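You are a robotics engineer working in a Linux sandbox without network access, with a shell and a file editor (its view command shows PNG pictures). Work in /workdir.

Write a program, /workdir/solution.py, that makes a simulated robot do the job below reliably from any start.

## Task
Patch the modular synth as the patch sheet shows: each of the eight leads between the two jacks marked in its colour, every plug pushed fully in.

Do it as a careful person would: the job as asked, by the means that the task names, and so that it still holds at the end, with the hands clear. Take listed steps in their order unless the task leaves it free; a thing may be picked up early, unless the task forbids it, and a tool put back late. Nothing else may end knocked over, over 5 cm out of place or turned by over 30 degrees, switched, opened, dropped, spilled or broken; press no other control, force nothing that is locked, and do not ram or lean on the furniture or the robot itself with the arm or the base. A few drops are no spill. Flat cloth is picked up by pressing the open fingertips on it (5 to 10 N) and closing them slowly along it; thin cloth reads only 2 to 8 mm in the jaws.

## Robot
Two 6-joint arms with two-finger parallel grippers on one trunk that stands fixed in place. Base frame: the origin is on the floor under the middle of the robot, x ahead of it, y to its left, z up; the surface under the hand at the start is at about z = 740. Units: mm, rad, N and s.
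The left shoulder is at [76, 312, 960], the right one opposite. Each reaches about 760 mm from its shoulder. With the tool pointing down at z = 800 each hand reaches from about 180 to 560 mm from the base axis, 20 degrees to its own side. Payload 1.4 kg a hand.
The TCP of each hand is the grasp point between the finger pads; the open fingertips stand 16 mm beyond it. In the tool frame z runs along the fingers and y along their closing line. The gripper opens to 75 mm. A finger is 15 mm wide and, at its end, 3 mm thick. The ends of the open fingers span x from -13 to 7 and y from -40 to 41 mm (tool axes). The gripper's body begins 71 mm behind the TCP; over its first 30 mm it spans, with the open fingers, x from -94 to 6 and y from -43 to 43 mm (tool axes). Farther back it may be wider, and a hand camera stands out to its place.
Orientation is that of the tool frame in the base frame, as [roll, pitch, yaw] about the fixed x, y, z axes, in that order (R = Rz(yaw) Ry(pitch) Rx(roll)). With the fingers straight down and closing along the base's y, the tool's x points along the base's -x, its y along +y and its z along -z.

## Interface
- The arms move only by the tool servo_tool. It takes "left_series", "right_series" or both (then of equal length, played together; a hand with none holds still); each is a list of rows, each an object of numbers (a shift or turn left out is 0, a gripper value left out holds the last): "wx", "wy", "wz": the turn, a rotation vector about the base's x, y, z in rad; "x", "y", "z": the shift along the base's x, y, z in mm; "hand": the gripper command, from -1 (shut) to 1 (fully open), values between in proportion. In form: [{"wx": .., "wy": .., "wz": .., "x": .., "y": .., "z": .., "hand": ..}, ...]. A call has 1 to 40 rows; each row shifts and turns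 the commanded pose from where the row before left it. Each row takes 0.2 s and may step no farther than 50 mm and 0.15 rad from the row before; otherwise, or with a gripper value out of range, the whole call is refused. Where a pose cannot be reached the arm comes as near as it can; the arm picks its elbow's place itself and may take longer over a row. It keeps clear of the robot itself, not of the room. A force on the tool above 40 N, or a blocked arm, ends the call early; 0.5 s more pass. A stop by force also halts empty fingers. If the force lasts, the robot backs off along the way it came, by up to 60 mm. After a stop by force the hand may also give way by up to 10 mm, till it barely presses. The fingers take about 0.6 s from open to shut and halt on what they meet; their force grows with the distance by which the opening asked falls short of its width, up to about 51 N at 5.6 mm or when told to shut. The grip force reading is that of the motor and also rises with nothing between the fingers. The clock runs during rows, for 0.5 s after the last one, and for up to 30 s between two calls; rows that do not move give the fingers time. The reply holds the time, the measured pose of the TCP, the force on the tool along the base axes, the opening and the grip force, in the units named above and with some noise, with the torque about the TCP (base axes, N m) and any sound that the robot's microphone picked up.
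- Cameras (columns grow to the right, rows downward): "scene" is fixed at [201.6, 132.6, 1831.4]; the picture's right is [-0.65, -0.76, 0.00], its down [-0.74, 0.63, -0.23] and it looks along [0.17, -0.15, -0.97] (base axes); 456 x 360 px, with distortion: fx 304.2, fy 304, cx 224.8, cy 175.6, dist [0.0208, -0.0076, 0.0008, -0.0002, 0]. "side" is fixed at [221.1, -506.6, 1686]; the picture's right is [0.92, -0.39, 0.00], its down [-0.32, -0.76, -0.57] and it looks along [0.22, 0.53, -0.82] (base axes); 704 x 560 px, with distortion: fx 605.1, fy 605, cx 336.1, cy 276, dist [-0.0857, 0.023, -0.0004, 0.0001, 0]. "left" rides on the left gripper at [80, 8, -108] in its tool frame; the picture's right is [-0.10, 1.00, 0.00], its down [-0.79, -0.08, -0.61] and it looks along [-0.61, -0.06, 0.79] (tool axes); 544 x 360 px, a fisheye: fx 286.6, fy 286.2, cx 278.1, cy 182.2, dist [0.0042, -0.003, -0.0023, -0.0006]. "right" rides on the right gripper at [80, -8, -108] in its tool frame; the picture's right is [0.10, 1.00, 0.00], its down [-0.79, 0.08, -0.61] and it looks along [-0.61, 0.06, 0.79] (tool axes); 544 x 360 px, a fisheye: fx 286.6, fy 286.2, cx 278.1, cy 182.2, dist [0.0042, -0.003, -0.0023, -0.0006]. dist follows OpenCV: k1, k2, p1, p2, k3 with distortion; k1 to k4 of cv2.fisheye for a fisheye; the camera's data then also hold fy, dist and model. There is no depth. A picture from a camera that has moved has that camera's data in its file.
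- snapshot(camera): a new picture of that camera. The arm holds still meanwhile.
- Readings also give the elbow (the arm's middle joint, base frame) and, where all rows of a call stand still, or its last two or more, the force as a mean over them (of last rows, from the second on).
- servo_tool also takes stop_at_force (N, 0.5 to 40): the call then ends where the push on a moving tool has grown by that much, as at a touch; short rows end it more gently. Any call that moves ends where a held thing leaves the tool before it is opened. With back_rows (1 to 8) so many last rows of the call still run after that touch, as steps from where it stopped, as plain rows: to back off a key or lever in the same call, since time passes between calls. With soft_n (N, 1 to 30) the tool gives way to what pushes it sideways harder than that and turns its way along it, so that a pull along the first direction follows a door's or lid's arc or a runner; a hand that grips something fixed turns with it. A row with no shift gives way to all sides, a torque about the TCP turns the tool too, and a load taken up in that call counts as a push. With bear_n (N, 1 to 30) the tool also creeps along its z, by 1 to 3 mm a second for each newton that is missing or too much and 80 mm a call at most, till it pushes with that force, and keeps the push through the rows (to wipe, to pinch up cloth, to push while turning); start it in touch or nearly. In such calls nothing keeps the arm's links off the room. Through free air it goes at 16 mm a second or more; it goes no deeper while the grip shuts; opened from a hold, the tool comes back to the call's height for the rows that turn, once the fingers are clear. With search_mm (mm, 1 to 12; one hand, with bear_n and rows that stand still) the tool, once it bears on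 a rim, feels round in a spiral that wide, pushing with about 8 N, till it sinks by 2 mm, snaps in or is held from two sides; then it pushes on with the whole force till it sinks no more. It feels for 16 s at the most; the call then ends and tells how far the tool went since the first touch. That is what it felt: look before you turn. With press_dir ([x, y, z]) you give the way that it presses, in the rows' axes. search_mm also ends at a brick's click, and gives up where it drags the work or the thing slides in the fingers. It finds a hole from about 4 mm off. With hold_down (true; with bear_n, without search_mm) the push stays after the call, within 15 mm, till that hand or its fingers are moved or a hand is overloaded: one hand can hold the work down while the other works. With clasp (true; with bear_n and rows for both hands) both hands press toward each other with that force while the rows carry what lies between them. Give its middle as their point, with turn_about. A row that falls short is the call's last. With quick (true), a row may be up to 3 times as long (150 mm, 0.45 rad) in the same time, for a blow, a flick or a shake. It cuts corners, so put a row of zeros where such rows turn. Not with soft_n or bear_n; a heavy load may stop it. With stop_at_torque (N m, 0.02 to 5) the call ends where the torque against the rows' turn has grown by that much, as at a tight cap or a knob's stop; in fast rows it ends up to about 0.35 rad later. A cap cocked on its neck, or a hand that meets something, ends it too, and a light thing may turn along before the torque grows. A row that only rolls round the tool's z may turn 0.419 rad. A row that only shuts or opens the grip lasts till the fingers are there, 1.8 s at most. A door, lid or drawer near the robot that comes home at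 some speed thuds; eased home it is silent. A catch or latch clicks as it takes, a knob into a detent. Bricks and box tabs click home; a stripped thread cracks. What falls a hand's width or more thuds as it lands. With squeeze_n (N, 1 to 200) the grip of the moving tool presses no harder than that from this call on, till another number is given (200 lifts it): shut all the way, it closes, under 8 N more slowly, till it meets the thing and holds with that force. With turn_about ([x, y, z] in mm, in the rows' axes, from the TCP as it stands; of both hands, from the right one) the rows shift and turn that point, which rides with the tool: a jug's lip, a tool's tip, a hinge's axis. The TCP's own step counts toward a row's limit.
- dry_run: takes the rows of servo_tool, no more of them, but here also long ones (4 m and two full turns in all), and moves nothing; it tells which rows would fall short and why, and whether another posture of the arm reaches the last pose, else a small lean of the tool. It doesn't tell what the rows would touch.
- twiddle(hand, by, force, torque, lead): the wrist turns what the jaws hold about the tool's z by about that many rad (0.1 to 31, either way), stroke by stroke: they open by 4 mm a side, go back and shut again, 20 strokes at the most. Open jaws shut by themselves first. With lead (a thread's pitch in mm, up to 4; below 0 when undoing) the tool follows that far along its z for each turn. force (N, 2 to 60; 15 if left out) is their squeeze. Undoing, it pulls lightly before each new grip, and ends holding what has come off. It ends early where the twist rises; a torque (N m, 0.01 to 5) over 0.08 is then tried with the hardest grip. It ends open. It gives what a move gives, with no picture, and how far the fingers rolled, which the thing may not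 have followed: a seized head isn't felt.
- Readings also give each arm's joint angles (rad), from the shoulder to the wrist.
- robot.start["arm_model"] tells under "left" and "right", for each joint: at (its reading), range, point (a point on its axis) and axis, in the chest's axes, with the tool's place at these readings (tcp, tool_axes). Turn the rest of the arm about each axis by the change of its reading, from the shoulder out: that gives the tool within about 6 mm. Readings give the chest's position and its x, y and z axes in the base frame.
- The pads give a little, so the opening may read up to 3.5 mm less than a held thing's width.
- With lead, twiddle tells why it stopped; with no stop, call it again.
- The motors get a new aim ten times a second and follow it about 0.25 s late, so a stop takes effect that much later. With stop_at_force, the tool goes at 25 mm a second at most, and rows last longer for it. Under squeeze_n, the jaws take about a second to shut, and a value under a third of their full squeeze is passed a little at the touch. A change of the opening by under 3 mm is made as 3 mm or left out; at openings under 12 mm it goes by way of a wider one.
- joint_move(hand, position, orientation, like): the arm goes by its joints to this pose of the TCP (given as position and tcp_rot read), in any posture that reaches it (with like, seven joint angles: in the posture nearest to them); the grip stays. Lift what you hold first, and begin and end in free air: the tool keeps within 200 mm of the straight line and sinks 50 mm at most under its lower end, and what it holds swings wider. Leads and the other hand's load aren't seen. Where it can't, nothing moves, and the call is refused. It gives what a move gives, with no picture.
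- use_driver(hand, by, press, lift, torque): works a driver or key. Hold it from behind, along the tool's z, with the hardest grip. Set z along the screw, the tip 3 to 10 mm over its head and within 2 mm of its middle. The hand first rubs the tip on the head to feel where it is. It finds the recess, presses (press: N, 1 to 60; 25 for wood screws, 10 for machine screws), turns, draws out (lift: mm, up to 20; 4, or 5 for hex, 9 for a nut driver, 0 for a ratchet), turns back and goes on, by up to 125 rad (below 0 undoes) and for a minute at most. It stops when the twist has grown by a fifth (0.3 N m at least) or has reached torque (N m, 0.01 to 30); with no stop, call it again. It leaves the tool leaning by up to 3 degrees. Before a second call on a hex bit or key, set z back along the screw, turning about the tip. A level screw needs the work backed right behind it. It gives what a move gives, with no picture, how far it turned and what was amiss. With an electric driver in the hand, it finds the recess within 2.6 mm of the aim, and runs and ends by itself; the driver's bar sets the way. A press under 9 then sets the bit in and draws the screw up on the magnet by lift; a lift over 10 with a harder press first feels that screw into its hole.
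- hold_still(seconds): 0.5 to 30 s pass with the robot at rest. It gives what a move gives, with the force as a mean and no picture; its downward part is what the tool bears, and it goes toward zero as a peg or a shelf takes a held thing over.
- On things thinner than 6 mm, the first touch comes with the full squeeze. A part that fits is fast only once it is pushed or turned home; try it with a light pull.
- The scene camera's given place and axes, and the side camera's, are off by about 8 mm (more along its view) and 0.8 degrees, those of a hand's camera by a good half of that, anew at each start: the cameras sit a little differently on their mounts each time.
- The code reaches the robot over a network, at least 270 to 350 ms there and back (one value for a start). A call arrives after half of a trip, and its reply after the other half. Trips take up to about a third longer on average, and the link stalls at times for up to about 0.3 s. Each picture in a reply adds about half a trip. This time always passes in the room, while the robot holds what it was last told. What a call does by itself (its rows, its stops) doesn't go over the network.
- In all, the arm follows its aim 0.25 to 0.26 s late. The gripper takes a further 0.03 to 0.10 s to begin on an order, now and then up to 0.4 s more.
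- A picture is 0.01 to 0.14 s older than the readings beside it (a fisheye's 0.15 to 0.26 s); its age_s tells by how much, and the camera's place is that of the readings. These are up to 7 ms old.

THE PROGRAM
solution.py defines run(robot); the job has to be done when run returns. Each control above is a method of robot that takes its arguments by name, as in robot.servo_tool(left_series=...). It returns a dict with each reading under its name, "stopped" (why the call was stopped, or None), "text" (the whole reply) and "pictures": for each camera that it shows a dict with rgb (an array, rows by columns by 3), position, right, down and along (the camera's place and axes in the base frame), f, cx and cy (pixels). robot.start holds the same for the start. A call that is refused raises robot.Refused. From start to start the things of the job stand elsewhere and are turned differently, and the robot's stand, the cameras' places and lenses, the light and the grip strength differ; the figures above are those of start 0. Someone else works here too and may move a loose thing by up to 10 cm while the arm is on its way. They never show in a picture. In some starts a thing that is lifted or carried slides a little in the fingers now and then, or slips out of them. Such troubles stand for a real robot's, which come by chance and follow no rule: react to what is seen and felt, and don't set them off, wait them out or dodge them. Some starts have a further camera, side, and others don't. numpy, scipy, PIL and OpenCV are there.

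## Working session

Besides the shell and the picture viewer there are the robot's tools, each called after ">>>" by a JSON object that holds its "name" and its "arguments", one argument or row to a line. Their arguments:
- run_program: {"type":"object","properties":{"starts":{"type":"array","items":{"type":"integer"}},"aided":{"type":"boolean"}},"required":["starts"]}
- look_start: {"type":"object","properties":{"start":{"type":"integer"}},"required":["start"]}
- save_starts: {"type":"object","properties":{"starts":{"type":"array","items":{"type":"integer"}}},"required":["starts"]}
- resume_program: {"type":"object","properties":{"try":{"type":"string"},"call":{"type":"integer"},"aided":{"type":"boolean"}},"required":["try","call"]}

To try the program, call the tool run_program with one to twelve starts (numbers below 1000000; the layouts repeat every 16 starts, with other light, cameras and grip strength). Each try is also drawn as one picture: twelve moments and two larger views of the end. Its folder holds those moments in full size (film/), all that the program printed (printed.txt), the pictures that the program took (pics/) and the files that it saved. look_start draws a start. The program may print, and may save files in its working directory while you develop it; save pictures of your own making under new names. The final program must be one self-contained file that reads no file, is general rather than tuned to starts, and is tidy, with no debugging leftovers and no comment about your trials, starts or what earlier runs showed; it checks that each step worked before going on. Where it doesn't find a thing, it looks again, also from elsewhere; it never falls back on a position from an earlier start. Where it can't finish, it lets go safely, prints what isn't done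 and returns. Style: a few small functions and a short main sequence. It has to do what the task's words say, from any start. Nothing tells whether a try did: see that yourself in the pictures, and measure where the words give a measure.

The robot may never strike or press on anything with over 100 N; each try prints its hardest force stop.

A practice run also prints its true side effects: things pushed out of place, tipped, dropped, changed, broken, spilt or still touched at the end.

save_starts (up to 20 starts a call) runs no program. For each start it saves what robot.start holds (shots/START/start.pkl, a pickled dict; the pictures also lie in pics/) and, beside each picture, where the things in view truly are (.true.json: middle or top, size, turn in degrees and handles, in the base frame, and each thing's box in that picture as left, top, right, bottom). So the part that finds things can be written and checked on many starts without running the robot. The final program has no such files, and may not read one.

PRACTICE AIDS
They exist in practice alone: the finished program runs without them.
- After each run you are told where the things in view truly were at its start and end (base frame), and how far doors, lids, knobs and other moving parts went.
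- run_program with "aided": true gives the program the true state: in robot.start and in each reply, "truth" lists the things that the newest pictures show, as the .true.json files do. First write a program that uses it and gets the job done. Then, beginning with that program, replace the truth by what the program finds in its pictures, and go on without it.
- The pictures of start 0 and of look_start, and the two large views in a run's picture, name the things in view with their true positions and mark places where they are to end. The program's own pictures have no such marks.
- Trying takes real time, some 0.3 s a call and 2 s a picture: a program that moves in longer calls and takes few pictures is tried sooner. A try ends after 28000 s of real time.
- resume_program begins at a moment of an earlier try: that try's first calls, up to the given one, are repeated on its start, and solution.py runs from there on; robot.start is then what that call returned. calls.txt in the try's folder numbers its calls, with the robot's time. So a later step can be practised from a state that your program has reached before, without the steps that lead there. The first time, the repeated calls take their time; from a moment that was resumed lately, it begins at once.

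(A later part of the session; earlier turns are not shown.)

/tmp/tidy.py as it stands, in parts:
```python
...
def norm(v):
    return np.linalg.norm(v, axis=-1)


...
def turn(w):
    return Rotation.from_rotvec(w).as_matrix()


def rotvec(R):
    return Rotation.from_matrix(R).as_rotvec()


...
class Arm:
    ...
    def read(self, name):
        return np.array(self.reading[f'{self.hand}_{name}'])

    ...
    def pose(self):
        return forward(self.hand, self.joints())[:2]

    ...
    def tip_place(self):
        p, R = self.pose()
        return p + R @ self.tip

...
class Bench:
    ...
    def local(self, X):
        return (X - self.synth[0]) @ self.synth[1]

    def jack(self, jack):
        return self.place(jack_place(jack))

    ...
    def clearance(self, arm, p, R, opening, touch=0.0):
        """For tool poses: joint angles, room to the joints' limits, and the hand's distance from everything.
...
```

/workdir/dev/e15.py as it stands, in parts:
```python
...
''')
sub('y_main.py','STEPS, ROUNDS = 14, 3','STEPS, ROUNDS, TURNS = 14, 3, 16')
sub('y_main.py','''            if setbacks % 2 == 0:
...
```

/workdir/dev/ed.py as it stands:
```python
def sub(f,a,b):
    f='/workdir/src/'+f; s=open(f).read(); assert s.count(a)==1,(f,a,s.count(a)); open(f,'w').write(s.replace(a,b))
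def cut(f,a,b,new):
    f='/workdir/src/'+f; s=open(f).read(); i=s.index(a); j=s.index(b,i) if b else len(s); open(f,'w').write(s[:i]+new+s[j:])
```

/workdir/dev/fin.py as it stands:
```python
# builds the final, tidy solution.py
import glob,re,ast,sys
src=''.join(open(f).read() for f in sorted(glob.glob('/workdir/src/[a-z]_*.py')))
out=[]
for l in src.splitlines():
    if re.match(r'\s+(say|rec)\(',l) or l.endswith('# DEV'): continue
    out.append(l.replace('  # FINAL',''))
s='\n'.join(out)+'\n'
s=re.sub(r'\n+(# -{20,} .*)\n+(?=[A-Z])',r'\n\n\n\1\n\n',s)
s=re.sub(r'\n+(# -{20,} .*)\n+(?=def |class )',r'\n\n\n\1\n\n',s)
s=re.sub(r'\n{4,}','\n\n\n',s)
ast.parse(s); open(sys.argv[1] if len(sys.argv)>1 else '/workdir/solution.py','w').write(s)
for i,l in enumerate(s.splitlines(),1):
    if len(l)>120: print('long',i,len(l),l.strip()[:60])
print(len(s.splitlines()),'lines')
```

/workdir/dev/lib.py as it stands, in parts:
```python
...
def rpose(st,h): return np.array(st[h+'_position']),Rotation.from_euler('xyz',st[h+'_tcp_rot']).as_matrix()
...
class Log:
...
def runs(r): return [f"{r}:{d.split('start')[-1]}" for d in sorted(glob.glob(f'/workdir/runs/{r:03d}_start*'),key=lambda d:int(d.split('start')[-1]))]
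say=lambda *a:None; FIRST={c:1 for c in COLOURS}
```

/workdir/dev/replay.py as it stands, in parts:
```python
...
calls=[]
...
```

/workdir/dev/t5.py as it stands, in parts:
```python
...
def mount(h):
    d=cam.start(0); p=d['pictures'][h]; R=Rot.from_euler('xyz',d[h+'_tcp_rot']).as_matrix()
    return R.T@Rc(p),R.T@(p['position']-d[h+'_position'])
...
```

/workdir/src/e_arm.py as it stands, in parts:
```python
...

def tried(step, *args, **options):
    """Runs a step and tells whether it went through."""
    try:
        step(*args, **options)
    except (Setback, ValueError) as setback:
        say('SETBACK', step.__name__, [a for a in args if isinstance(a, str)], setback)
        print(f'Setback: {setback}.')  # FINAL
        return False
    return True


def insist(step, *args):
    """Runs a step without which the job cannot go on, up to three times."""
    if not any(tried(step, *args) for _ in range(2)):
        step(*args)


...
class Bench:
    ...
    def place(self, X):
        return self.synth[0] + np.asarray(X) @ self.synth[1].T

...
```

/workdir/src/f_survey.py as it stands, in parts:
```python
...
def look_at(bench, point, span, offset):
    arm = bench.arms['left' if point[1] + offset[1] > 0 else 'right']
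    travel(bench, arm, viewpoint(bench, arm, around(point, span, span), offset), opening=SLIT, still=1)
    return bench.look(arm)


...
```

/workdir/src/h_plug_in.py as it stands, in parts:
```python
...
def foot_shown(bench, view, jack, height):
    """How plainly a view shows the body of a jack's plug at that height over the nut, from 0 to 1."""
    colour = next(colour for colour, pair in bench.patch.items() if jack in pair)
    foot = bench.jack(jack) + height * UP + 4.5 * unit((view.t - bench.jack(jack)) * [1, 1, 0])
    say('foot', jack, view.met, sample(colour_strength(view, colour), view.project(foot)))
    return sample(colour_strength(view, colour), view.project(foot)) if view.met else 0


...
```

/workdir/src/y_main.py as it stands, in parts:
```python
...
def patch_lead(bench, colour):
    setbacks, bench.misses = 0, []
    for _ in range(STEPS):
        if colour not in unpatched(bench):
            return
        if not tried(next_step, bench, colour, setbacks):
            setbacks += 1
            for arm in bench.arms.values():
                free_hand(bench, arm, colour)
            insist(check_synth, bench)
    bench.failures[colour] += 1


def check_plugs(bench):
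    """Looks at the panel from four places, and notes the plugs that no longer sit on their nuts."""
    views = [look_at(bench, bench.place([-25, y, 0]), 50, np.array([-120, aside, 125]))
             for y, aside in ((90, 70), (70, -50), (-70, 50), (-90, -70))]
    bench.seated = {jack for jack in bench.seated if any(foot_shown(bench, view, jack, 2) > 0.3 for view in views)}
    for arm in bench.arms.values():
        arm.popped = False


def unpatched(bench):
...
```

```bash
cd /workdir/dev; cat > e17.py <<'EOF'
from ed import *
cut('y_main.py','def check_plugs(','    for arm in bench.arms.values():\n        arm.popped = False','''def check_plugs(bench):
    """Looks at the panel from one place after another, and notes the plugs that are not seen on their nuts."""
    unseen = set(bench.seated)
    for y, aside in ((90, 70), (-70, 50), (70, -50), (-90, -70), (0, 10), (-110, -10), (110, 10)):
        if unseen:
            view = look_at(bench, bench.place([-25, y, 0]), 50, np.array([-120, aside, 125]))
            unseen = {jack for jack in unseen if foot_shown(bench, view, jack, 2) < 0.3}
    bench.seated -= unseen
''')
EOF
python e17.py; cd ..; cat src/b_view.py src/d_plugs.py; ls src; cat dev/replay.py; cat dev/mk.sh
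```

```text
# ---------------------------------------------------------------- pictures

def sample(image, uv):
    """Bilinear values at pixel positions of any shape; zero outside the image."""
    flat = np.asarray(uv, np.float32).reshape(-1, 2)
    padded = np.zeros((-(-len(flat) // 512) * 512, 2), np.float32)
    padded[:len(flat)] = flat
    values = cv2.remap(image, padded.reshape(-1, 512, 2), None, cv2.INTER_LINEAR)
    return values.reshape((-1,) + image.shape[2:])[:len(flat)].reshape(uv.shape[:-1] + image.shape[2:])


class View:
    """A fisheye picture with the camera's place t and axes R."""

    def __init__(self, picture, t, R):
        self.picture, self.rgb = picture, picture['rgb'].astype(np.float32)
        self.focal = np.array([picture['f'], picture['fy']])
        self.centre = np.array([picture['cx'], picture['cy']])
        self.dist = np.r_[picture['dist'][::-1], 1.0]
        self.grey = np.log(self.rgb.mean(2) + 20)
        self.clear = np.ones(self.grey.shape, np.float32)
        self.t, self.R, self.met = t, R, 0

    def pixel(self, X):
        r = np.hypot(X[..., 0], X[..., 1]) + 1e-9
        angle = np.arctan2(r, X[..., 2])
        return self.centre + self.focal * X[..., :2] * (angle * np.polyval(self.dist, angle ** 2) / r)[..., None]

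    def project(self, X):
        return self.pixel((X - self.t) @ self.R)

    def ray(self, uv):
        xy = (np.asarray(uv, float) - self.centre) / self.focal
        r = norm(xy) + 1e-9
        angle = r
        for _ in range(6):
            angle = r / np.polyval(self.dist, angle ** 2)
        return np.concatenate([xy * (np.sin(angle) / r)[..., None], np.cos(angle)[..., None]], -1) @ self.R.T

    def at_height(self, uv, z):
        ray = self.ray(uv)
        return self.t + ray * ((z - self.t[2]) / ray[..., 2])[..., None]


def fit_regions(view, X, tone, pivot, shift, lean):
    """Camera pose in which the points X best show their light (1) or dark (-1) tone."""
    image = np.dstack([cv2.GaussianBlur(view.grey, (0, 0), 1.2), view.clear])
    spread = np.array([lean] * 3 + [shift] * 3)

    def poses(x):
        D = turn(x[..., :3])
        return pivot + D @ (view.t - pivot) + x[..., 3:], D @ view.R

    def score(x):
        t, R = poses(x)
        values = sample(image, view.pixel((X - t[:, None]) @ R))
        return correlation(values[..., 0], tone, values[..., 1] > 0.99) - 0.004 * ((x / spread) ** 2).sum(1)

    best, value = maximise(score, spread)
    view.t, view.R = poses(best)
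    return value


def correlation(values, tone, seen):
    count = np.maximum(seen.sum(-1, keepdims=True), 1)
    a = (values - (values * seen).sum(-1, keepdims=True) / count) * seen
    b = (tone - (tone * seen).sum(-1, keepdims=True) / count) * seen
    return (a * b).sum(-1) / np.sqrt((a * a).sum(-1) * (b * b).sum(-1) + 1e-6) * np.minimum(count[..., 0] / 90, 1)


def fit_edges(view, X, along, lighter, shift, lean, reaches):
    """Refines the camera pose on known edges; tells which edge points are met, and which are in sight."""
    smooth = cv2.GaussianBlur(view.rgb.mean(2), (0, 0), 0.7)
    slope = np.dstack([cv2.Sobel(smooth, -1, 1, 0), cv2.Sobel(smooth, -1, 0, 1)]) / 8
    t0, R0 = view.t, view.R
    prior = np.diag([1 / lean ** 2] * 3 + [1 / shift ** 2] * 3)
    for reach in reaches:
        uv = view.project(X)
        normal = unit((view.project(X + along) - uv)[:, ::-1] * [1, -1])
        normal *= np.sign(((view.project(X + lighter) - uv) * normal).sum(1))[:, None]
        steps = np.arange(-reach - 1, reach + 1.1, 0.5)
        rise = (sample(slope, uv[:, None] + steps[:, None] * normal[:, None]) * normal[:, None]).sum(2)
        peak = rise[:, 1:-1].argmax(1) + 1
        a, b, c = (rise[np.arange(len(X)), peak + k] for k in (-1, 0, 1))
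        goal = uv + normal * (steps[peak] + 0.25 * (a - c) / np.minimum(a - 2 * b + c, -1e-6))[:, None]
        seen = sample(view.clear, uv) > 0.99
        found = seen & (b > 0.04 * (sample(smooth, goal) + 20)) & (b >= a) & (b >= c)
        for _ in range(4):
            Y = (X - view.t) @ view.R
            uv = view.pixel(Y)
            miss = ((goal - uv) * normal).sum(1)
            D = np.stack([((view.pixel(Y + 0.01 * e) - uv) * normal).sum(1) * 100 for e in np.eye(3)], 1)
            J = np.c_[np.cross(D, Y), -D @ view.R.T]
            weight = 4 * found / (1 + (4 * miss / reach) ** 2) ** 2
            step = np.linalg.solve(J.T @ (J * weight[:, None]) + prior,
                                   J.T @ (weight * miss) + prior @ np.r_[rotvec(view.R.T @ R0), t0 - view.t])
            view.t, view.R = view.t + step[3:], view.R @ turn(step[:3])
    return found & (np.abs(miss) < 0.8), seen


# ---------------------------------------------------------------- plugs in pictures

PIN = 14.0
MIDDLE = 24.0
UNKNOWN = 0.3
SYNTH_SHARES = {'orange': [((-67, y, -51), (67, y + 14, 3)) for y in (-180, 166)],
                'black': [((-67, y, -51), (67, y + 18, 3)) for y in (-182, 164)]
                + [((-67, y, -1), (67, y + 59, 1)) for y in (-112, 53)]
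                + [((-67, -182, -51), (-26, 182, 3)), ((24, -182, -1), (67, 182, 19))]}
Plug = namedtuple('Plug', 'middle axis score')


def covered(view, X):
    """Marks the pixels of a solid that these points fill."""
    mask = np.zeros_like(view.clear)
    uv = view.project(X).astype(int)
    uv = uv[(uv >= 0).all(1) & (uv < mask.shape[::-1]).all(1)]
    mask[uv[:, 1], uv[:, 0]] = 1
    return cv2.morphologyEx(mask, cv2.MORPH_CLOSE, np.ones((13, 13)))


def colour_strength(view, colour):
    """How much each pixel looks like that colour, from 0 to 1."""
    rgb = cv2.GaussianBlur(view.rgb, (0, 0), 0.6)
    if colour != 'black':
        return np.clip(1.4 * likeness_to(colour, chroma(rgb) - view.white) - 0.25, 0, 1)
    light = rgb.mean(2)
    around = cv2.morphologyEx(light, cv2.MORPH_CLOSE, np.ones((27, 27)))
    return np.clip((0.85 - light / (around + 1)) / 0.45, 0, 1) * (norm(chroma(rgb) - view.white) < 0.25)


def colour_map(bench, view, colour):
    """How much each pixel looks like a loose part of that lead; zero where the background could not tell."""
    like = colour_strength(view, colour)
    if colour == bench.faint:
        like = cv2.morphologyEx(np.minimum(2.3 * like, 1), cv2.MORPH_CLOSE, np.ones((5, 5)))
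    broad = cv2.dilate(cv2.erode(np.float32(like > 0.3), np.ones((27, 27))), np.ones((61, 61)))
    known = view.clear * (1 - broad)
    feet = map(jack_place, bench.plugged if colour == 'black' else bench.filled_jacks(colour))
    for low, high in SYNTH_SHARES.get(colour, []) + [(foot - [6, 6, 0], foot + [6, 6, 30]) for foot in feet]:
        filling = grid(*[np.linspace(a, b, min(60, int(b - a))) for a, b in zip(low, high)])
        known *= 1 - covered(view, bench.place(np.stack(filling, 1)))
    return ((like - UNKNOWN) * known).astype(np.float32)


def plug_pattern():
    """Points around a plug's outline: length from the tip, offset to the side, weight, shift with the view."""
    parts = [([16, 20, 24, 28, 32], [-3.6, 3.6], 0.8, 0), ([15.2], [-3, 0, 3], 0.3, 1), ([39, 44, 50], [0], 0.3, 0),
             ([16, 20, 24, 28, 32], [-6.5, 6.5], -0.6, 0), ([12.6], [-3.2, 3.2], -0.3, 1),
             ([4, 9], [0], -0.2, 1), ([40, 45], [-5.2, 5.2], -0.3, -1)]
    return np.array([(s, t, w / len(ss) / len(ts), k) for ss, ts, w, k in parts for s in ss for t in ts]).T / [
        [1], [1], [1.4], [1]]


PATTERN = plug_pattern()


def plug_score(sights, middle, axis):
    """How well plugs with these middles and axes (toward the tip) fit the (view, colour map) pairs; at most 1."""
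    length, aside, weight, shift = PATTERN
    total = 0
    for view, image in sights:
        ray = unit(middle - view.t)
        across = np.cross(axis, ray)
        bulge = 4 * np.abs((axis * ray).sum(-1)) / np.maximum(norm(across), 0.3)
        ahead = MIDDLE - length + shift * bulge[..., None]
        X = middle[..., None, :] + ahead[..., None] * axis[..., None, :] + aside[:, None] * unit(across)[..., None, :]
        total = total + sample(image, view.project(X)) @ weight
    return total / len(sights)


def refine_plug(sights, middle, axis, shift=2.0, lean=0.15):
    """The best fit near a guess. One view leaves the plug's distance and its lean toward the camera as they are."""
    ray = unit(middle - sights[0][0].t)
    along = np.outer(ray, ray)
    free, swing = (np.eye(3), np.eye(3)) if len(sights) > 1 else (np.eye(3) - along, along)

    def plugs(x):
        return middle + x[..., :3] @ free, turn(x[..., 3:] @ swing) @ axis

    def score(x):
        middles, axes = plugs(x)
        sunk = TABLE + 1 - middles[:, 2] - np.minimum(MIDDLE * axes[:, 2], -10 * axes[:, 2] - 3)
        doubt = 0.02 * np.maximum(sunk, 0) if len(sights) > 1 else 0.015 * (1 - axes @ axis) / lean ** 2
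        return plug_score(sights, middles, axes) - doubt

    best, value = maximise(score, [shift] * 3 + [lean] * 3, 8, 150)
    return Plug(*plugs(best), value)


def laid_flat(plug, view):
    """The plug that lies flat on the table and looks the same in this view."""
    ends = view.at_height(view.project(plug.middle + np.outer([0, 10], plug.axis)), TABLE + 4.5)
    return Plug(ends[0], unit(ends[1] - ends[0]), plug.score)


def find_plugs(sights, allowed):
    """The plugs that these sights show, the best first. With one sight they are taken to lie on the table."""
    view, image = sights[0]
    heights, slopes = ([4.5], [0]) if len(sights) == 1 else (np.arange(3, 78, 4), [0, 22, 45, 68, 88])
    rows, columns = np.nonzero(cv2.blur(image, (3, 3)) > 0.2)
    middles = np.concatenate([view.at_height(np.c_[columns, rows], TABLE + z) for z in heights])
    middles = middles[allowed(middles)]
    if len(middles) == 0:
        return []
    thick = sum(sample(cv2.GaussianBlur(m, (0, 0), 2.5) - cv2.GaussianBlur(m, (0, 0), 9), v.project(middles))
                for v, m in sights)
    middles = middles[np.argsort(-thick)[:8000]]
    middles = middles[np.sort(np.unique(middles // 2.5, axis=0, return_index=True)[1])[:800]]
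    axes = np.concatenate([np.cos(s) * heading(np.linspace(0, 2 * np.pi, int(1 + 24 * np.cos(s)), False))
                           - np.sin(s) * UP for s in np.radians(slopes)])
    scores = np.stack([plug_score(sights, middles, axis + 0 * middles) for axis in axes], 1)
    fits, plugs = [], []
    for _ in range(6):
        i, j = np.unravel_index(scores.argmax(), scores.shape)
        fits.append(refine_plug(sights, middles[i], axes[j]))
        scores[norm(middles - fits[-1].middle) < 8] = scores[i] = -1
    for fit in sorted(fits, key=lambda plug: -plug.score):
        pixels = [view.project(plug.middle + np.outer(np.arange(-22, 15, 4), plug.axis)) for plug in plugs]
        apart = 7 * view.focal[0] / norm(fit.middle - view.t)
        if fit.score > 0.5 and all(norm(line - view.project(fit.middle)).min() > apart for line in pixels):
            flat = len(sights) == 1 or (fit.middle[2] < TABLE + 8 + 12 * max(fit.axis[2], 0) and fit.axis[2] > -0.17)
            plugs.append(laid_flat(fit, view) if flat else fit)
    return plugs[:2]


def paleness(rgb):
    """High for the table and the panel's light parts, and low for any plug, even a pink one."""
    return np.minimum(rgb.min(2), np.maximum(2.2 * rgb[..., 1] - 1.2 * rgb[..., 0], 0.3 * rgb[..., 1]))


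def held_tips(views, mount, tip, axis):
    """The likely tips of a held plug in tool axes, with their contrast, from the outline that these views share."""
    camera = View(views[0].picture, *mount)
    image = np.log(np.max([paleness(view.rgb) for view in views], axis=0) + 20)
    outline = [(13.3, y, -1, 0) for y in (-3.6, -3, -2.4, 2.4, 3, 3.6)] + [(0, 0, -1, 0)] * 2
    outline += [(s, k * 1.7, 0, k) for s in (3, 6, 9, 12) for k in (-1, 1)] + [(14.3, k * 4.4, 0, k) for k in (-1, 1)]
    X, outward = np.moveaxis(np.reshape(outline, (-1, 2, 2)) @ [-axis, [0, 1, 0]], 1, 0)
    along, aside = grid(np.arange(-9, 16, 0.1), np.arange(-1.5, 1.5, 0.1))
    tips = tip * [1, 0, 1] + np.outer(along, axis) + np.outer(aside, [0, 1, 0])
    contrast = sum(k * sample(image, camera.project(tips[:, None] + X + k * d * outward))
                   for k in (1, -1) for d in (0.3, 0.7)).mean(1) / 2
    least = max(0.12, contrast.max() - 0.13)
    while contrast.max() > least:
        best = contrast.argmax()
        yield tips[best], contrast[best]
        contrast[np.abs(along - along[best]) < 2.5] = 0


def held_plug(views, poses, tip, axis, ray):
    """The tip and axis of a held plug in tool axes, and how clearly these views from the side show its pin.

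    The tip lies on the ray, and the plug has most likely turned about the fingers' ends. Each view but the first has
    a tool pose, and is compared with those before it."""
    depth, swing = grid(np.arange(-10, 10, 0.25), np.radians(np.arange(-27, 28, 1.5)))
    tips, axes = tip + np.outer(depth, ray), about(1, swing) @ axis
    length, aside = grid([1, 3, 5, 7, 9, 11], [-2.7, -1, 1, 2.7])
    images = [view.rgb / view.rgb.mean() for view in views]
    total = -(swing + 0.02 * depth) ** 2 - (depth / 60) ** 2
    for i, (view, (p, R)) in enumerate(zip(views[1:], poses), 1):
        window = np.ix_(*[np.clip(np.arange(-60, 60) + int(c), 0, size - 1)
                          for c, size in zip(view.project(p + R @ tip)[::-1], view.grey.shape)])
        change = np.min([np.abs(images[i] - np.median(images[i][window] / (earlier[window] + 1e-3)) * earlier).mean(2)
                         for earlier in images[:i]], axis=0)
        change = np.minimum(change / 0.25, 1) - 0.4
        for finger in np.swapaxes(finger_points(9)[:70].reshape(-1, 2, 5, 3), 0, 1):
            hull = cv2.convexHull(view.project(carried(p, R, finger.reshape(-1, 3))).round().astype(np.int32))
            cv2.polylines(cv2.fillConvexPoly(change, hull, 0), [hull], True, 0, 2)
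        ends, ways = p + tips @ R.T, axes @ R.T
        across = unit(np.cross(ways, ends - view.t))
        X = ends[:, None] - length[:, None] * ways[:, None] + aside[:, None] * across[:, None]
        total = total + sample(change, view.project(X)) @ np.sign(2 - np.abs(aside)) / 12 / len(poses)
    best = total.argmax()
    return tips[best], axes[best], total[best]
a_geom.py
b_view.py
c_panel.py
d_plugs.py
e_arm.py
f_survey.py
g_take.py
h_plug_in.py
y_main.py
# open-loop smoke test of a built solution on a logged try
import sys,pickle,cv2,numpy as np,os,time
from mont import rundir
src=open(sys.argv[1]).read(); run=sys.argv[2]; N=int(sys.argv[3])
calls=[]
with open(rundir(run)+'/log.pk','rb') as f:
    while len(calls)<N:
        try: k,n,kw=pickle.load(f)
        except Exception: break
        if k=='start': start=kw['r']
        elif k=='call': calls.append(kw)
        elif k=='look' and kw['caller']=='take': calls.pop()
def un(r):
    r=dict(r)
    if 'pictures' in r: r['pictures']={c:dict(p,rgb=cv2.imdecode(p['rgb'],1)) for c,p in r['pictures'].items()}
    return r
class Done(BaseException): pass
class R:
    Refused=KeyError; i=0; last=start
    def __init__(s): s.start=un(start)
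    def servo_tool(s,**kw):
        if s.i>=len(calls): raise Done
        c=calls[s.i]
        if c['name']=='servo_tool' and set(c['kw'])==set(kw): s.i+=1; s.last=c['r']
        return un(dict(s.last))
    def snapshot(s,camera):
        while s.i<len(calls) and not(calls[s.i]['name']=='snapshot' and calls[s.i]['kw']['camera']==camera): s.i+=1
        if s.i>=len(calls): raise Done
        s.i+=1; return un(calls[s.i-1]['r'])
os.makedirs('/tmp/rp',exist_ok=True); os.chdir('/tmp/rp'); g={}; exec(compile(src,'solution.py','exec'),g); t=time.time()
try: g['run'](R())
except Done: print('replayed',len(calls),time.time()-t)
#!/bin/bash
# mk.sh [experiment.py] : builds solution.py with the development hooks
cd /workdir; cat src/[a-z]_*.py $1 dev/hook.py | grep -v '# FINAL' > solution.py; python -m pyflakes solution.py 2>/dev/null | head; python -c "import ast;ast.parse(open('solution.py').read())"
```

```bash
cd /workdir; python - <<'EOF'
s=open('src/a_geom.py').read()
if not s.startswith('"""'):
    open('src/a_geom.py','w').write('''"""Patches the modular synth as its sheet shows.

The hand cameras find the synth, read the sheet and find the leads. Every view of the panel also corrects the arm's
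pose. Each plug is taken from the table, measured in the fingers by both cameras, set in its jack and pressed home.
"""
'''+s)
EOF
python dev/fin.py /tmp/tidy.py; python -m pyflakes /tmp/tidy.py; cd dev; python replay.py /tmp/tidy.py 27:29 110; cat > t116.py <<'EOF'
# the end of a logged try through the tidy build: final check, and the turn logic with stubs
import sys,pickle,cv2,numpy as np
from lib import Log
g={}; exec(compile(open('/tmp/tidy.py').read(),'tidy','exec'),g)
L=Log('33:50')
def un(r):
    r=dict(r)
    if 'pictures' in r: r['pictures']={c:dict(p,rgb=cv2.imdecode(p['rgb'],1)) for c,p in r['pictures'].items()}
    return r
class R:
    Refused=KeyError
    def __init__(s): s.start=un(L.start); s.i=1301; s.last=L.calls[1300]['r']
    def servo_tool(s,**kw): return un(dict(s.last))
    def snapshot(s,camera):
        n=s.todo.pop(0) if s.todo else s.n; s.n=n
        return un(L.calls[n]['r'])
r=R(); b=g['Bench'](r); ns=[n for n in L.looks if 1300<n<1310]; st=L.looks[ns[0]]['state']; print(ns,[L.looks[n]['hand'] for n in ns])
b.synth,b.sheet,b.patch,b.plugged=st['synth'],st['sheet'],st['patch'],set(st['plugged']); b.seated=set(b.plugged)
views=[L.view(n) for n in ns]; k=[0]
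def look_at(bench,point,span,offset):
    arm=bench.arms['left' if point[1]+offset[1]>0 else 'right']; arm.mount=st['arms'][arm.hand]['mount']
    q=g['viewpoint'](bench,arm,g['around'](point,span,span),offset); p,Rr,_=g['forward'](arm.hand,q)
    print(arm.hand,bench.local(p).round(),round(float(bench.clearance(arm,p,Rr,6)[2])),bench.local(p+Rr@arm.mount[0]).round())
    k[0]+=1; return views[min(k[0]-1,3)]
g['look_at']=look_at; g['check_plugs'](b); print(b.plugged-b.seated,g['unpatched'](b))
order=[]
def step(bench,colour,setbacks):
    order.append(colour)
    if colour=='green' and order.count('green')<16: raise g['Setback']('x')
    bench.seated|=set(bench.patch[colour])
g['next_step']=step; g['free_hand']=lambda *a:None; g['check_synth']=lambda b:None; g['print']=lambda *a:None
b.seated=set(); g['patch_all'](b); print(order,b.failures)
EOF
python t116.py
```

```text
1816 lines
Setback: the plug is no longer there.
Setback: the synth was not found.
replayed 110 18.419806241989136
[1302, 1304, 1307, 1309] ['left', 'left', 'right', 'right']
left [-98.  67.  66.] 44 [-183.  159.  124.]
right [-77.   3.  81.] 40 [-181.  -34.  152.]
left [-57. -10.  91.] 40 [-178.   -2.  157.]
right [ -43. -177.   78.] 42 [-160. -187.  137.]
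left [-96. -58.  63.] 41 [-189.   12.  136.]
right [ -60. -132.   77.] 47 [-184. -137.  119.]
left [-90.  39.  57.] 40 [-179.  102.  142.]
{(1, 11)} ['pink']
['red', 'yellow', 'orange', 'green', 'green', 'green', 'green', 'green', 'green', 'green', 'green', 'green', 'green', 'green', 'green', 'green', 'green', 'blue', 'purple', 'black', 'pink', 'green', 'green'] {'red': 0, 'orange': 0, 'yellow': 0, 'green': 1, 'blue': 0, 'purple': 0, 'pink': 0, 'black': 0}
python3.13: No module named pyflakes
```

```bash
cd /workdir/dev; cat > t117.py <<'EOF'
# undefined or unused names, and pressing with a stub robot that stays put
import ast,builtins,numpy as np
from lib import Log
src=open('/tmp/tidy.py').read(); g={}; exec(compile(src,'tidy','exec'),g)
import dis,types
def codes(c):
    yield c
    for k in c.co_consts:
        if isinstance(k,types.CodeType): yield from codes(k)
used=set()
for c in codes(compile(src,'t','exec')):
    for i in dis.get_instructions(c):
        if i.opname in('LOAD_GLOBAL','LOAD_NAME'):
            used.add(i.argval)
            if i.argval not in g and not hasattr(builtins,i.argval) and i.argval not in c.co_names[:0]: print('undefined?',c.co_name,i.argval)
print('unused',[k for k in g if k not in used and not k.startswith('__')])
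L=Log('33:50')
class R:
    Refused=KeyError; start=L.calls[1400-1]['r']; n=0
    def servo_tool(s,**kw):
        s.n+=1; rows=list(kw.values())[0]; print('   rows',len(rows),np.round([sum(w.get(k,0) for w in rows) for k in 'x y z wx wy wz'.split()],2)); return dict(s.start,heard=None,right_opening=8.3)
r=R(); b=g['Bench'](r); st=L.looks[1400]['state']; b.synth,b.sheet,b.patch,b.plugged=st['synth'],st['sheet'],st['patch'],set(st['plugged'])
arm=b.arms['right']; arm.offset=arm.usual_offset=st['arms']['right']['offset']; arm.mount=st['arms']['right']['mount']
v=L.view(1400); b.look=lambda *a:v
_,Rr,slant=g['upright_hold'](b,arm,(1,11)); g['regrip'](b,arm,b.jack((1,11))-8.3*g['UP'],Rr,slant); print(arm.tip,g['pressing_tip'](slant),arm.tip_place()-b.jack((1,11)))
print(g['press'](b,arm,b.jack((1,11)),26,18)); print(g['comes_out'](b,arm))
EOF
python t117.py
```

```text
unused ['PIN', 'run']
   rows 5 [-1.47  1.01  2.29 -0.   -0.    0.01]
   rows 1 [0 0 0 0 0 0]
[11.81  0.   36.29] [10.58  0.   36.01] [ 0.43 -1.33 -8.3 ]
   rows 3 [-6.96 -1.79 -6.05 -0.01  0.03 -0.08]
   rows 3 [-11.73  -2.65  -6.82  -0.01   0.05   0.08]
   rows 3 [-11.9   -2.46  -6.17  -0.02   0.05  -0.08]
   rows 3 [-11.97  -2.68  -5.52   0.     0.05   0.08]
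   rows 3 [-10.61  -2.18  -1.88  -0.05   0.1   -0.08]
   rows 3 [-11.92  -2.65  -3.63   0.01   0.06   0.08]
   rows 3 [-13.54  -3.26  -7.28  -0.02  -0.02  -0.08]
   rows 3 [-12.07  -2.63  -2.91   0.02   0.06   0.07]
Setback: the wrist can push no harder.
   rows 5 [90.69 20.3  40.26  0.1  -0.37 -0.  ]
   rows 2 [0. 0. 0. 0. 0. 0.]
   rows 1 [0. 0. 0. 0. 0. 0.]
(np.float64(8.302549147177615), np.False_)Traceback (most recent call last):
  File "/workdir/dev/t117.py", line 26, in <module>
    print(g['press'](b,arm,b.jack((1,11)),26,18)); print(g['comes_out'](b,arm))
                                                         ~~~~~~~~~~~~~~^^^^^^^
  File "tidy", line 1635, in comes_out
TypeError: tried() got multiple values for argument 'step'
```

```bash
cd /workdir/dev; python - <<'EOF'
from ed import *
sub('e_arm.py','''def tried(step, *args, **options):
    """Runs a step and tells whether it went through."""
    try:
        step(*args, **options)
    except (Setback, ValueError) as setback:
        say('SETBACK', step.__name__,''','''def tried(action, *args, **options):
    """Runs a step and tells whether it went through."""
    try:
        action(*args, **options)
    except (Setback, ValueError) as setback:
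        say('SETBACK', action.__name__,''')
sub('e_arm.py','''def insist(step, *args):
    """Runs a step without which the job cannot go on, up to three times."""
    if not any(tried(step, *args) for _ in range(2)):
        step(*args)
''','''def insist(action, *args):
    """Runs a step without which the job cannot go on, up to three times."""
    if not any(tried(action, *args) for _ in range(2)):
        action(*args)
''')
sub('d_plugs.py','PIN = 14.0\n','')
EOF
grep -n "PIN" ../src/*.py; python fin.py /tmp/tidy.py; python t117.py | tail -3; cat > t118.py <<'EOF'
# the greatest lead on the way to each snap
from lib import *
for r in runs(33)+runs(30)+runs(29):
    L=Log(r); out=[]
    for n,c in L.calls.items():
        if c['name']!='servo_tool' or 'snap' not in str(c['r'].get('heard')): continue
        h=[k for k in c['kw'] if k.endswith('series')][0][:-7]; k=n; ks=[]
        while True:
            d=L.calls[k]
            if d['name']=='servo_tool':
                rows=d['kw'].get(h+'_series',[0])
                if len(rows)==3 and rows[-1]=={'x':0}: ks.append(k)
                else: break
            k-=1
        if not ks or h+'_position' not in L.calls[k]['r']: continue
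        Rc=Rb=rpose(L.calls[k]['r'],h)[1]; top=0; f=0
        for k in ks[::-1]:
            top=max(top,norm(rotvec(Rc@Rb.T)))
            for w in L.calls[k]['kw'][h+'_series']: Rc=turn([w.get(x,0) for x in ('wx','wy','wz')])@Rc
            top=max(top,norm(rotvec(Rc@Rb.T))); Rb=rpose(L.calls[k]['r'],h)[1]; f=max(f,L.calls[k]['r'][h+'_force'][2])
        out.append((top,f,len(ks)))
    out.sort(); print(r,len(out),'median %.2f %.0f N |'%tuple(np.median(out,0)[:2]),*['%.2f/%.0f/%d'%o for o in out[-4:]])
EOF
python t118.py
```

```text
1815 lines
(np.float64(8.302549147177615), np.False_)
   rows 6 [ 0.14  0.04 19.98  0.   -0.    0.  ]
False
33:40 16 median 0.17 19 N | 0.23/15/4 0.23/21/5 0.25/32/6 0.36/20/7
33:43 16 median 0.15 16 N | 0.19/17/4 0.20/24/6 0.24/19/5 0.28/20/5
33:44 15 median 0.16 18 N | 0.23/24/7 0.25/18/5 0.27/24/7 0.37/9/6
33:45 15 median 0.16 16 N | 0.23/12/3 0.26/19/7 0.31/20/5 0.39/16/7
33:47 15 median 0.16 18 N | 0.21/19/4 0.23/19/5 0.23/21/6 0.24/18/5
33:48 16 median 0.16 16 N | 0.29/23/6 0.30/16/6 0.31/16/5 0.37/27/8
33:50 17 median 0.14 16 N | 0.18/15/3 0.19/11/3 0.20/21/5 0.24/19/5
33:53 16 median 0.17 19 N | 0.20/15/4 0.22/16/6 0.24/26/7 0.34/19/9
33:57 16 median 0.14 13 N | 0.19/21/6 0.20/26/6 0.22/20/6 0.25/15/4
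33:62 16 median 0.17 16 N | 0.20/12/3 0.23/23/6 0.25/16/6 0.36/15/7
30:30 15 median 0.16 18 N | 0.17/21/5 0.21/34/8 0.22/18/4 0.41/23/8
30:32 15 median 0.14 19 N | 0.23/26/8 0.25/20/5 0.25/28/7 0.32/28/9
30:33 16 median 0.16 18 N | 0.19/25/7 0.21/24/6 0.22/16/4 0.26/29/10
30:36 16 median 0.17 19 N | 0.25/26/6 0.26/23/5 0.28/18/4 0.41/25/7
30:38 16 median 0.15 16 N | 0.17/15/3 0.18/22/5 0.18/18/5 0.19/15/4
30:41 16 median 0.16 17 N | 0.18/19/5 0.19/15/4 0.21/17/4 0.28/24/8
30:46 16 median 0.15 16 N | 0.20/26/7 0.21/13/4 0.31/19/5 0.33/16/6
30:51 16 median 0.17 19 N | 0.21/23/6 0.22/26/8 0.26/19/5 0.32/26/7
30:55 16 median 0.15 17 N | 0.19/25/6 0.22/17/6 0.28/17/6 0.36/18/5
30:58 15 median 0.16 16 N | 0.17/15/5 0.20/27/7 0.21/24/7 0.22/14/4
29:28 15 median 0.16 20 N | 0.21/14/3 0.22/28/9 0.22/10/4 0.40/23/6
29:30 12 median 0.15 17 N | 0.17/16/4 0.20/24/6 0.24/12/3 0.39/18/8
29:31 16 median 0.15 16 N | 0.21/25/6 0.23/24/6 0.23/17/4 0.30/15/5
29:34 16 median 0.15 17 N | 0.20/20/6 0.21/19/4 0.25/23/8 0.32/27/7
29:35 16 median 0.14 15 N | 0.24/15/5 0.25/24/7 0.30/13/4 0.37/28/10
29:37 15 median 0.15 16 N | 0.19/18/4 0.19/11/4 0.21/32/9 0.23/21/7
29:39 16 median 0.16 19 N | 0.21/18/4 0.27/27/9 0.32/25/11 0.33/24/9
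29:42 16 median 0.15 17 N | 0.22/18/5 0.23/25/8 0.24/25/7 0.24/24/7
```

```bash
cd /workdir; rm -rf src_ctx14; cp -r src src_ctx14; python dev/fin.py; grep -nE "say\(|rec\(|truth|DEV|FINAL|open\(|pickle" solution.py; grep -n "print(" solution.py; tail -48 solution.py
```

```text
1815 lines
596:        print(f'Setback: {setback}.')
1812:        print(f'Giving up: {setback}.')
1815:    print('Not patched: ' + ', '.join(unpatched(bench)) if unpatched(bench) else 'All leads are patched.')
        if not tried(next_step, bench, colour, setbacks):
            setbacks += 1
            for arm in bench.arms.values():
                free_hand(bench, arm, colour)
            insist(check_synth, bench)
    bench.failures[colour] += 1


def check_plugs(bench):
    """Looks at the panel from one place after another, and notes the plugs that are not seen on their nuts."""
    unseen = set(bench.seated)
    for y, aside in ((90, 70), (-70, 50), (70, -50), (-90, -70), (0, 10), (-110, -10), (110, 10)):
        if unseen:
            view = look_at(bench, bench.place([-25, y, 0]), 50, np.array([-120, aside, 125]))
            unseen = {jack for jack in unseen if foot_shown(bench, view, jack, 2) < 0.3}
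    bench.seated -= unseen
    for arm in bench.arms.values():
        arm.popped = False


def unpatched(bench):
    return [colour for colour in COLOURS if not bench.seated.issuperset(bench.patch.get(colour, [None]))]


def patch_all(bench):
    """Works from left to right, so that no lead has to pass under another; a lead that fails is put off."""
    for _ in range(TURNS):
        waiting = [colour for colour in unpatched(bench) if bench.failures[colour] < ROUNDS]
        if not waiting:
            return
        patch_lead(bench, min(waiting, key=lambda colour: (bench.failures[colour], bench.patch[colour][1][1])))
        if any(arm.popped for arm in bench.arms.values()):
            tried(check_plugs, bench)


def run(robot):
    bench = Bench(robot)
    try:
        for step in (find_synth, read_patch, survey_leads):
            insist(step, bench)
        patch_all(bench)
        tried(check_plugs, bench)
        patch_all(bench)
    except (Setback, ValueError) as setback:
        print(f'Giving up: {setback}.')
    for arm in bench.arms.values():
        tried(park, arm)
    print('Not patched: ' + ', '.join(unpatched(bench)) if unpatched(bench) else 'All leads are patched.')
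```

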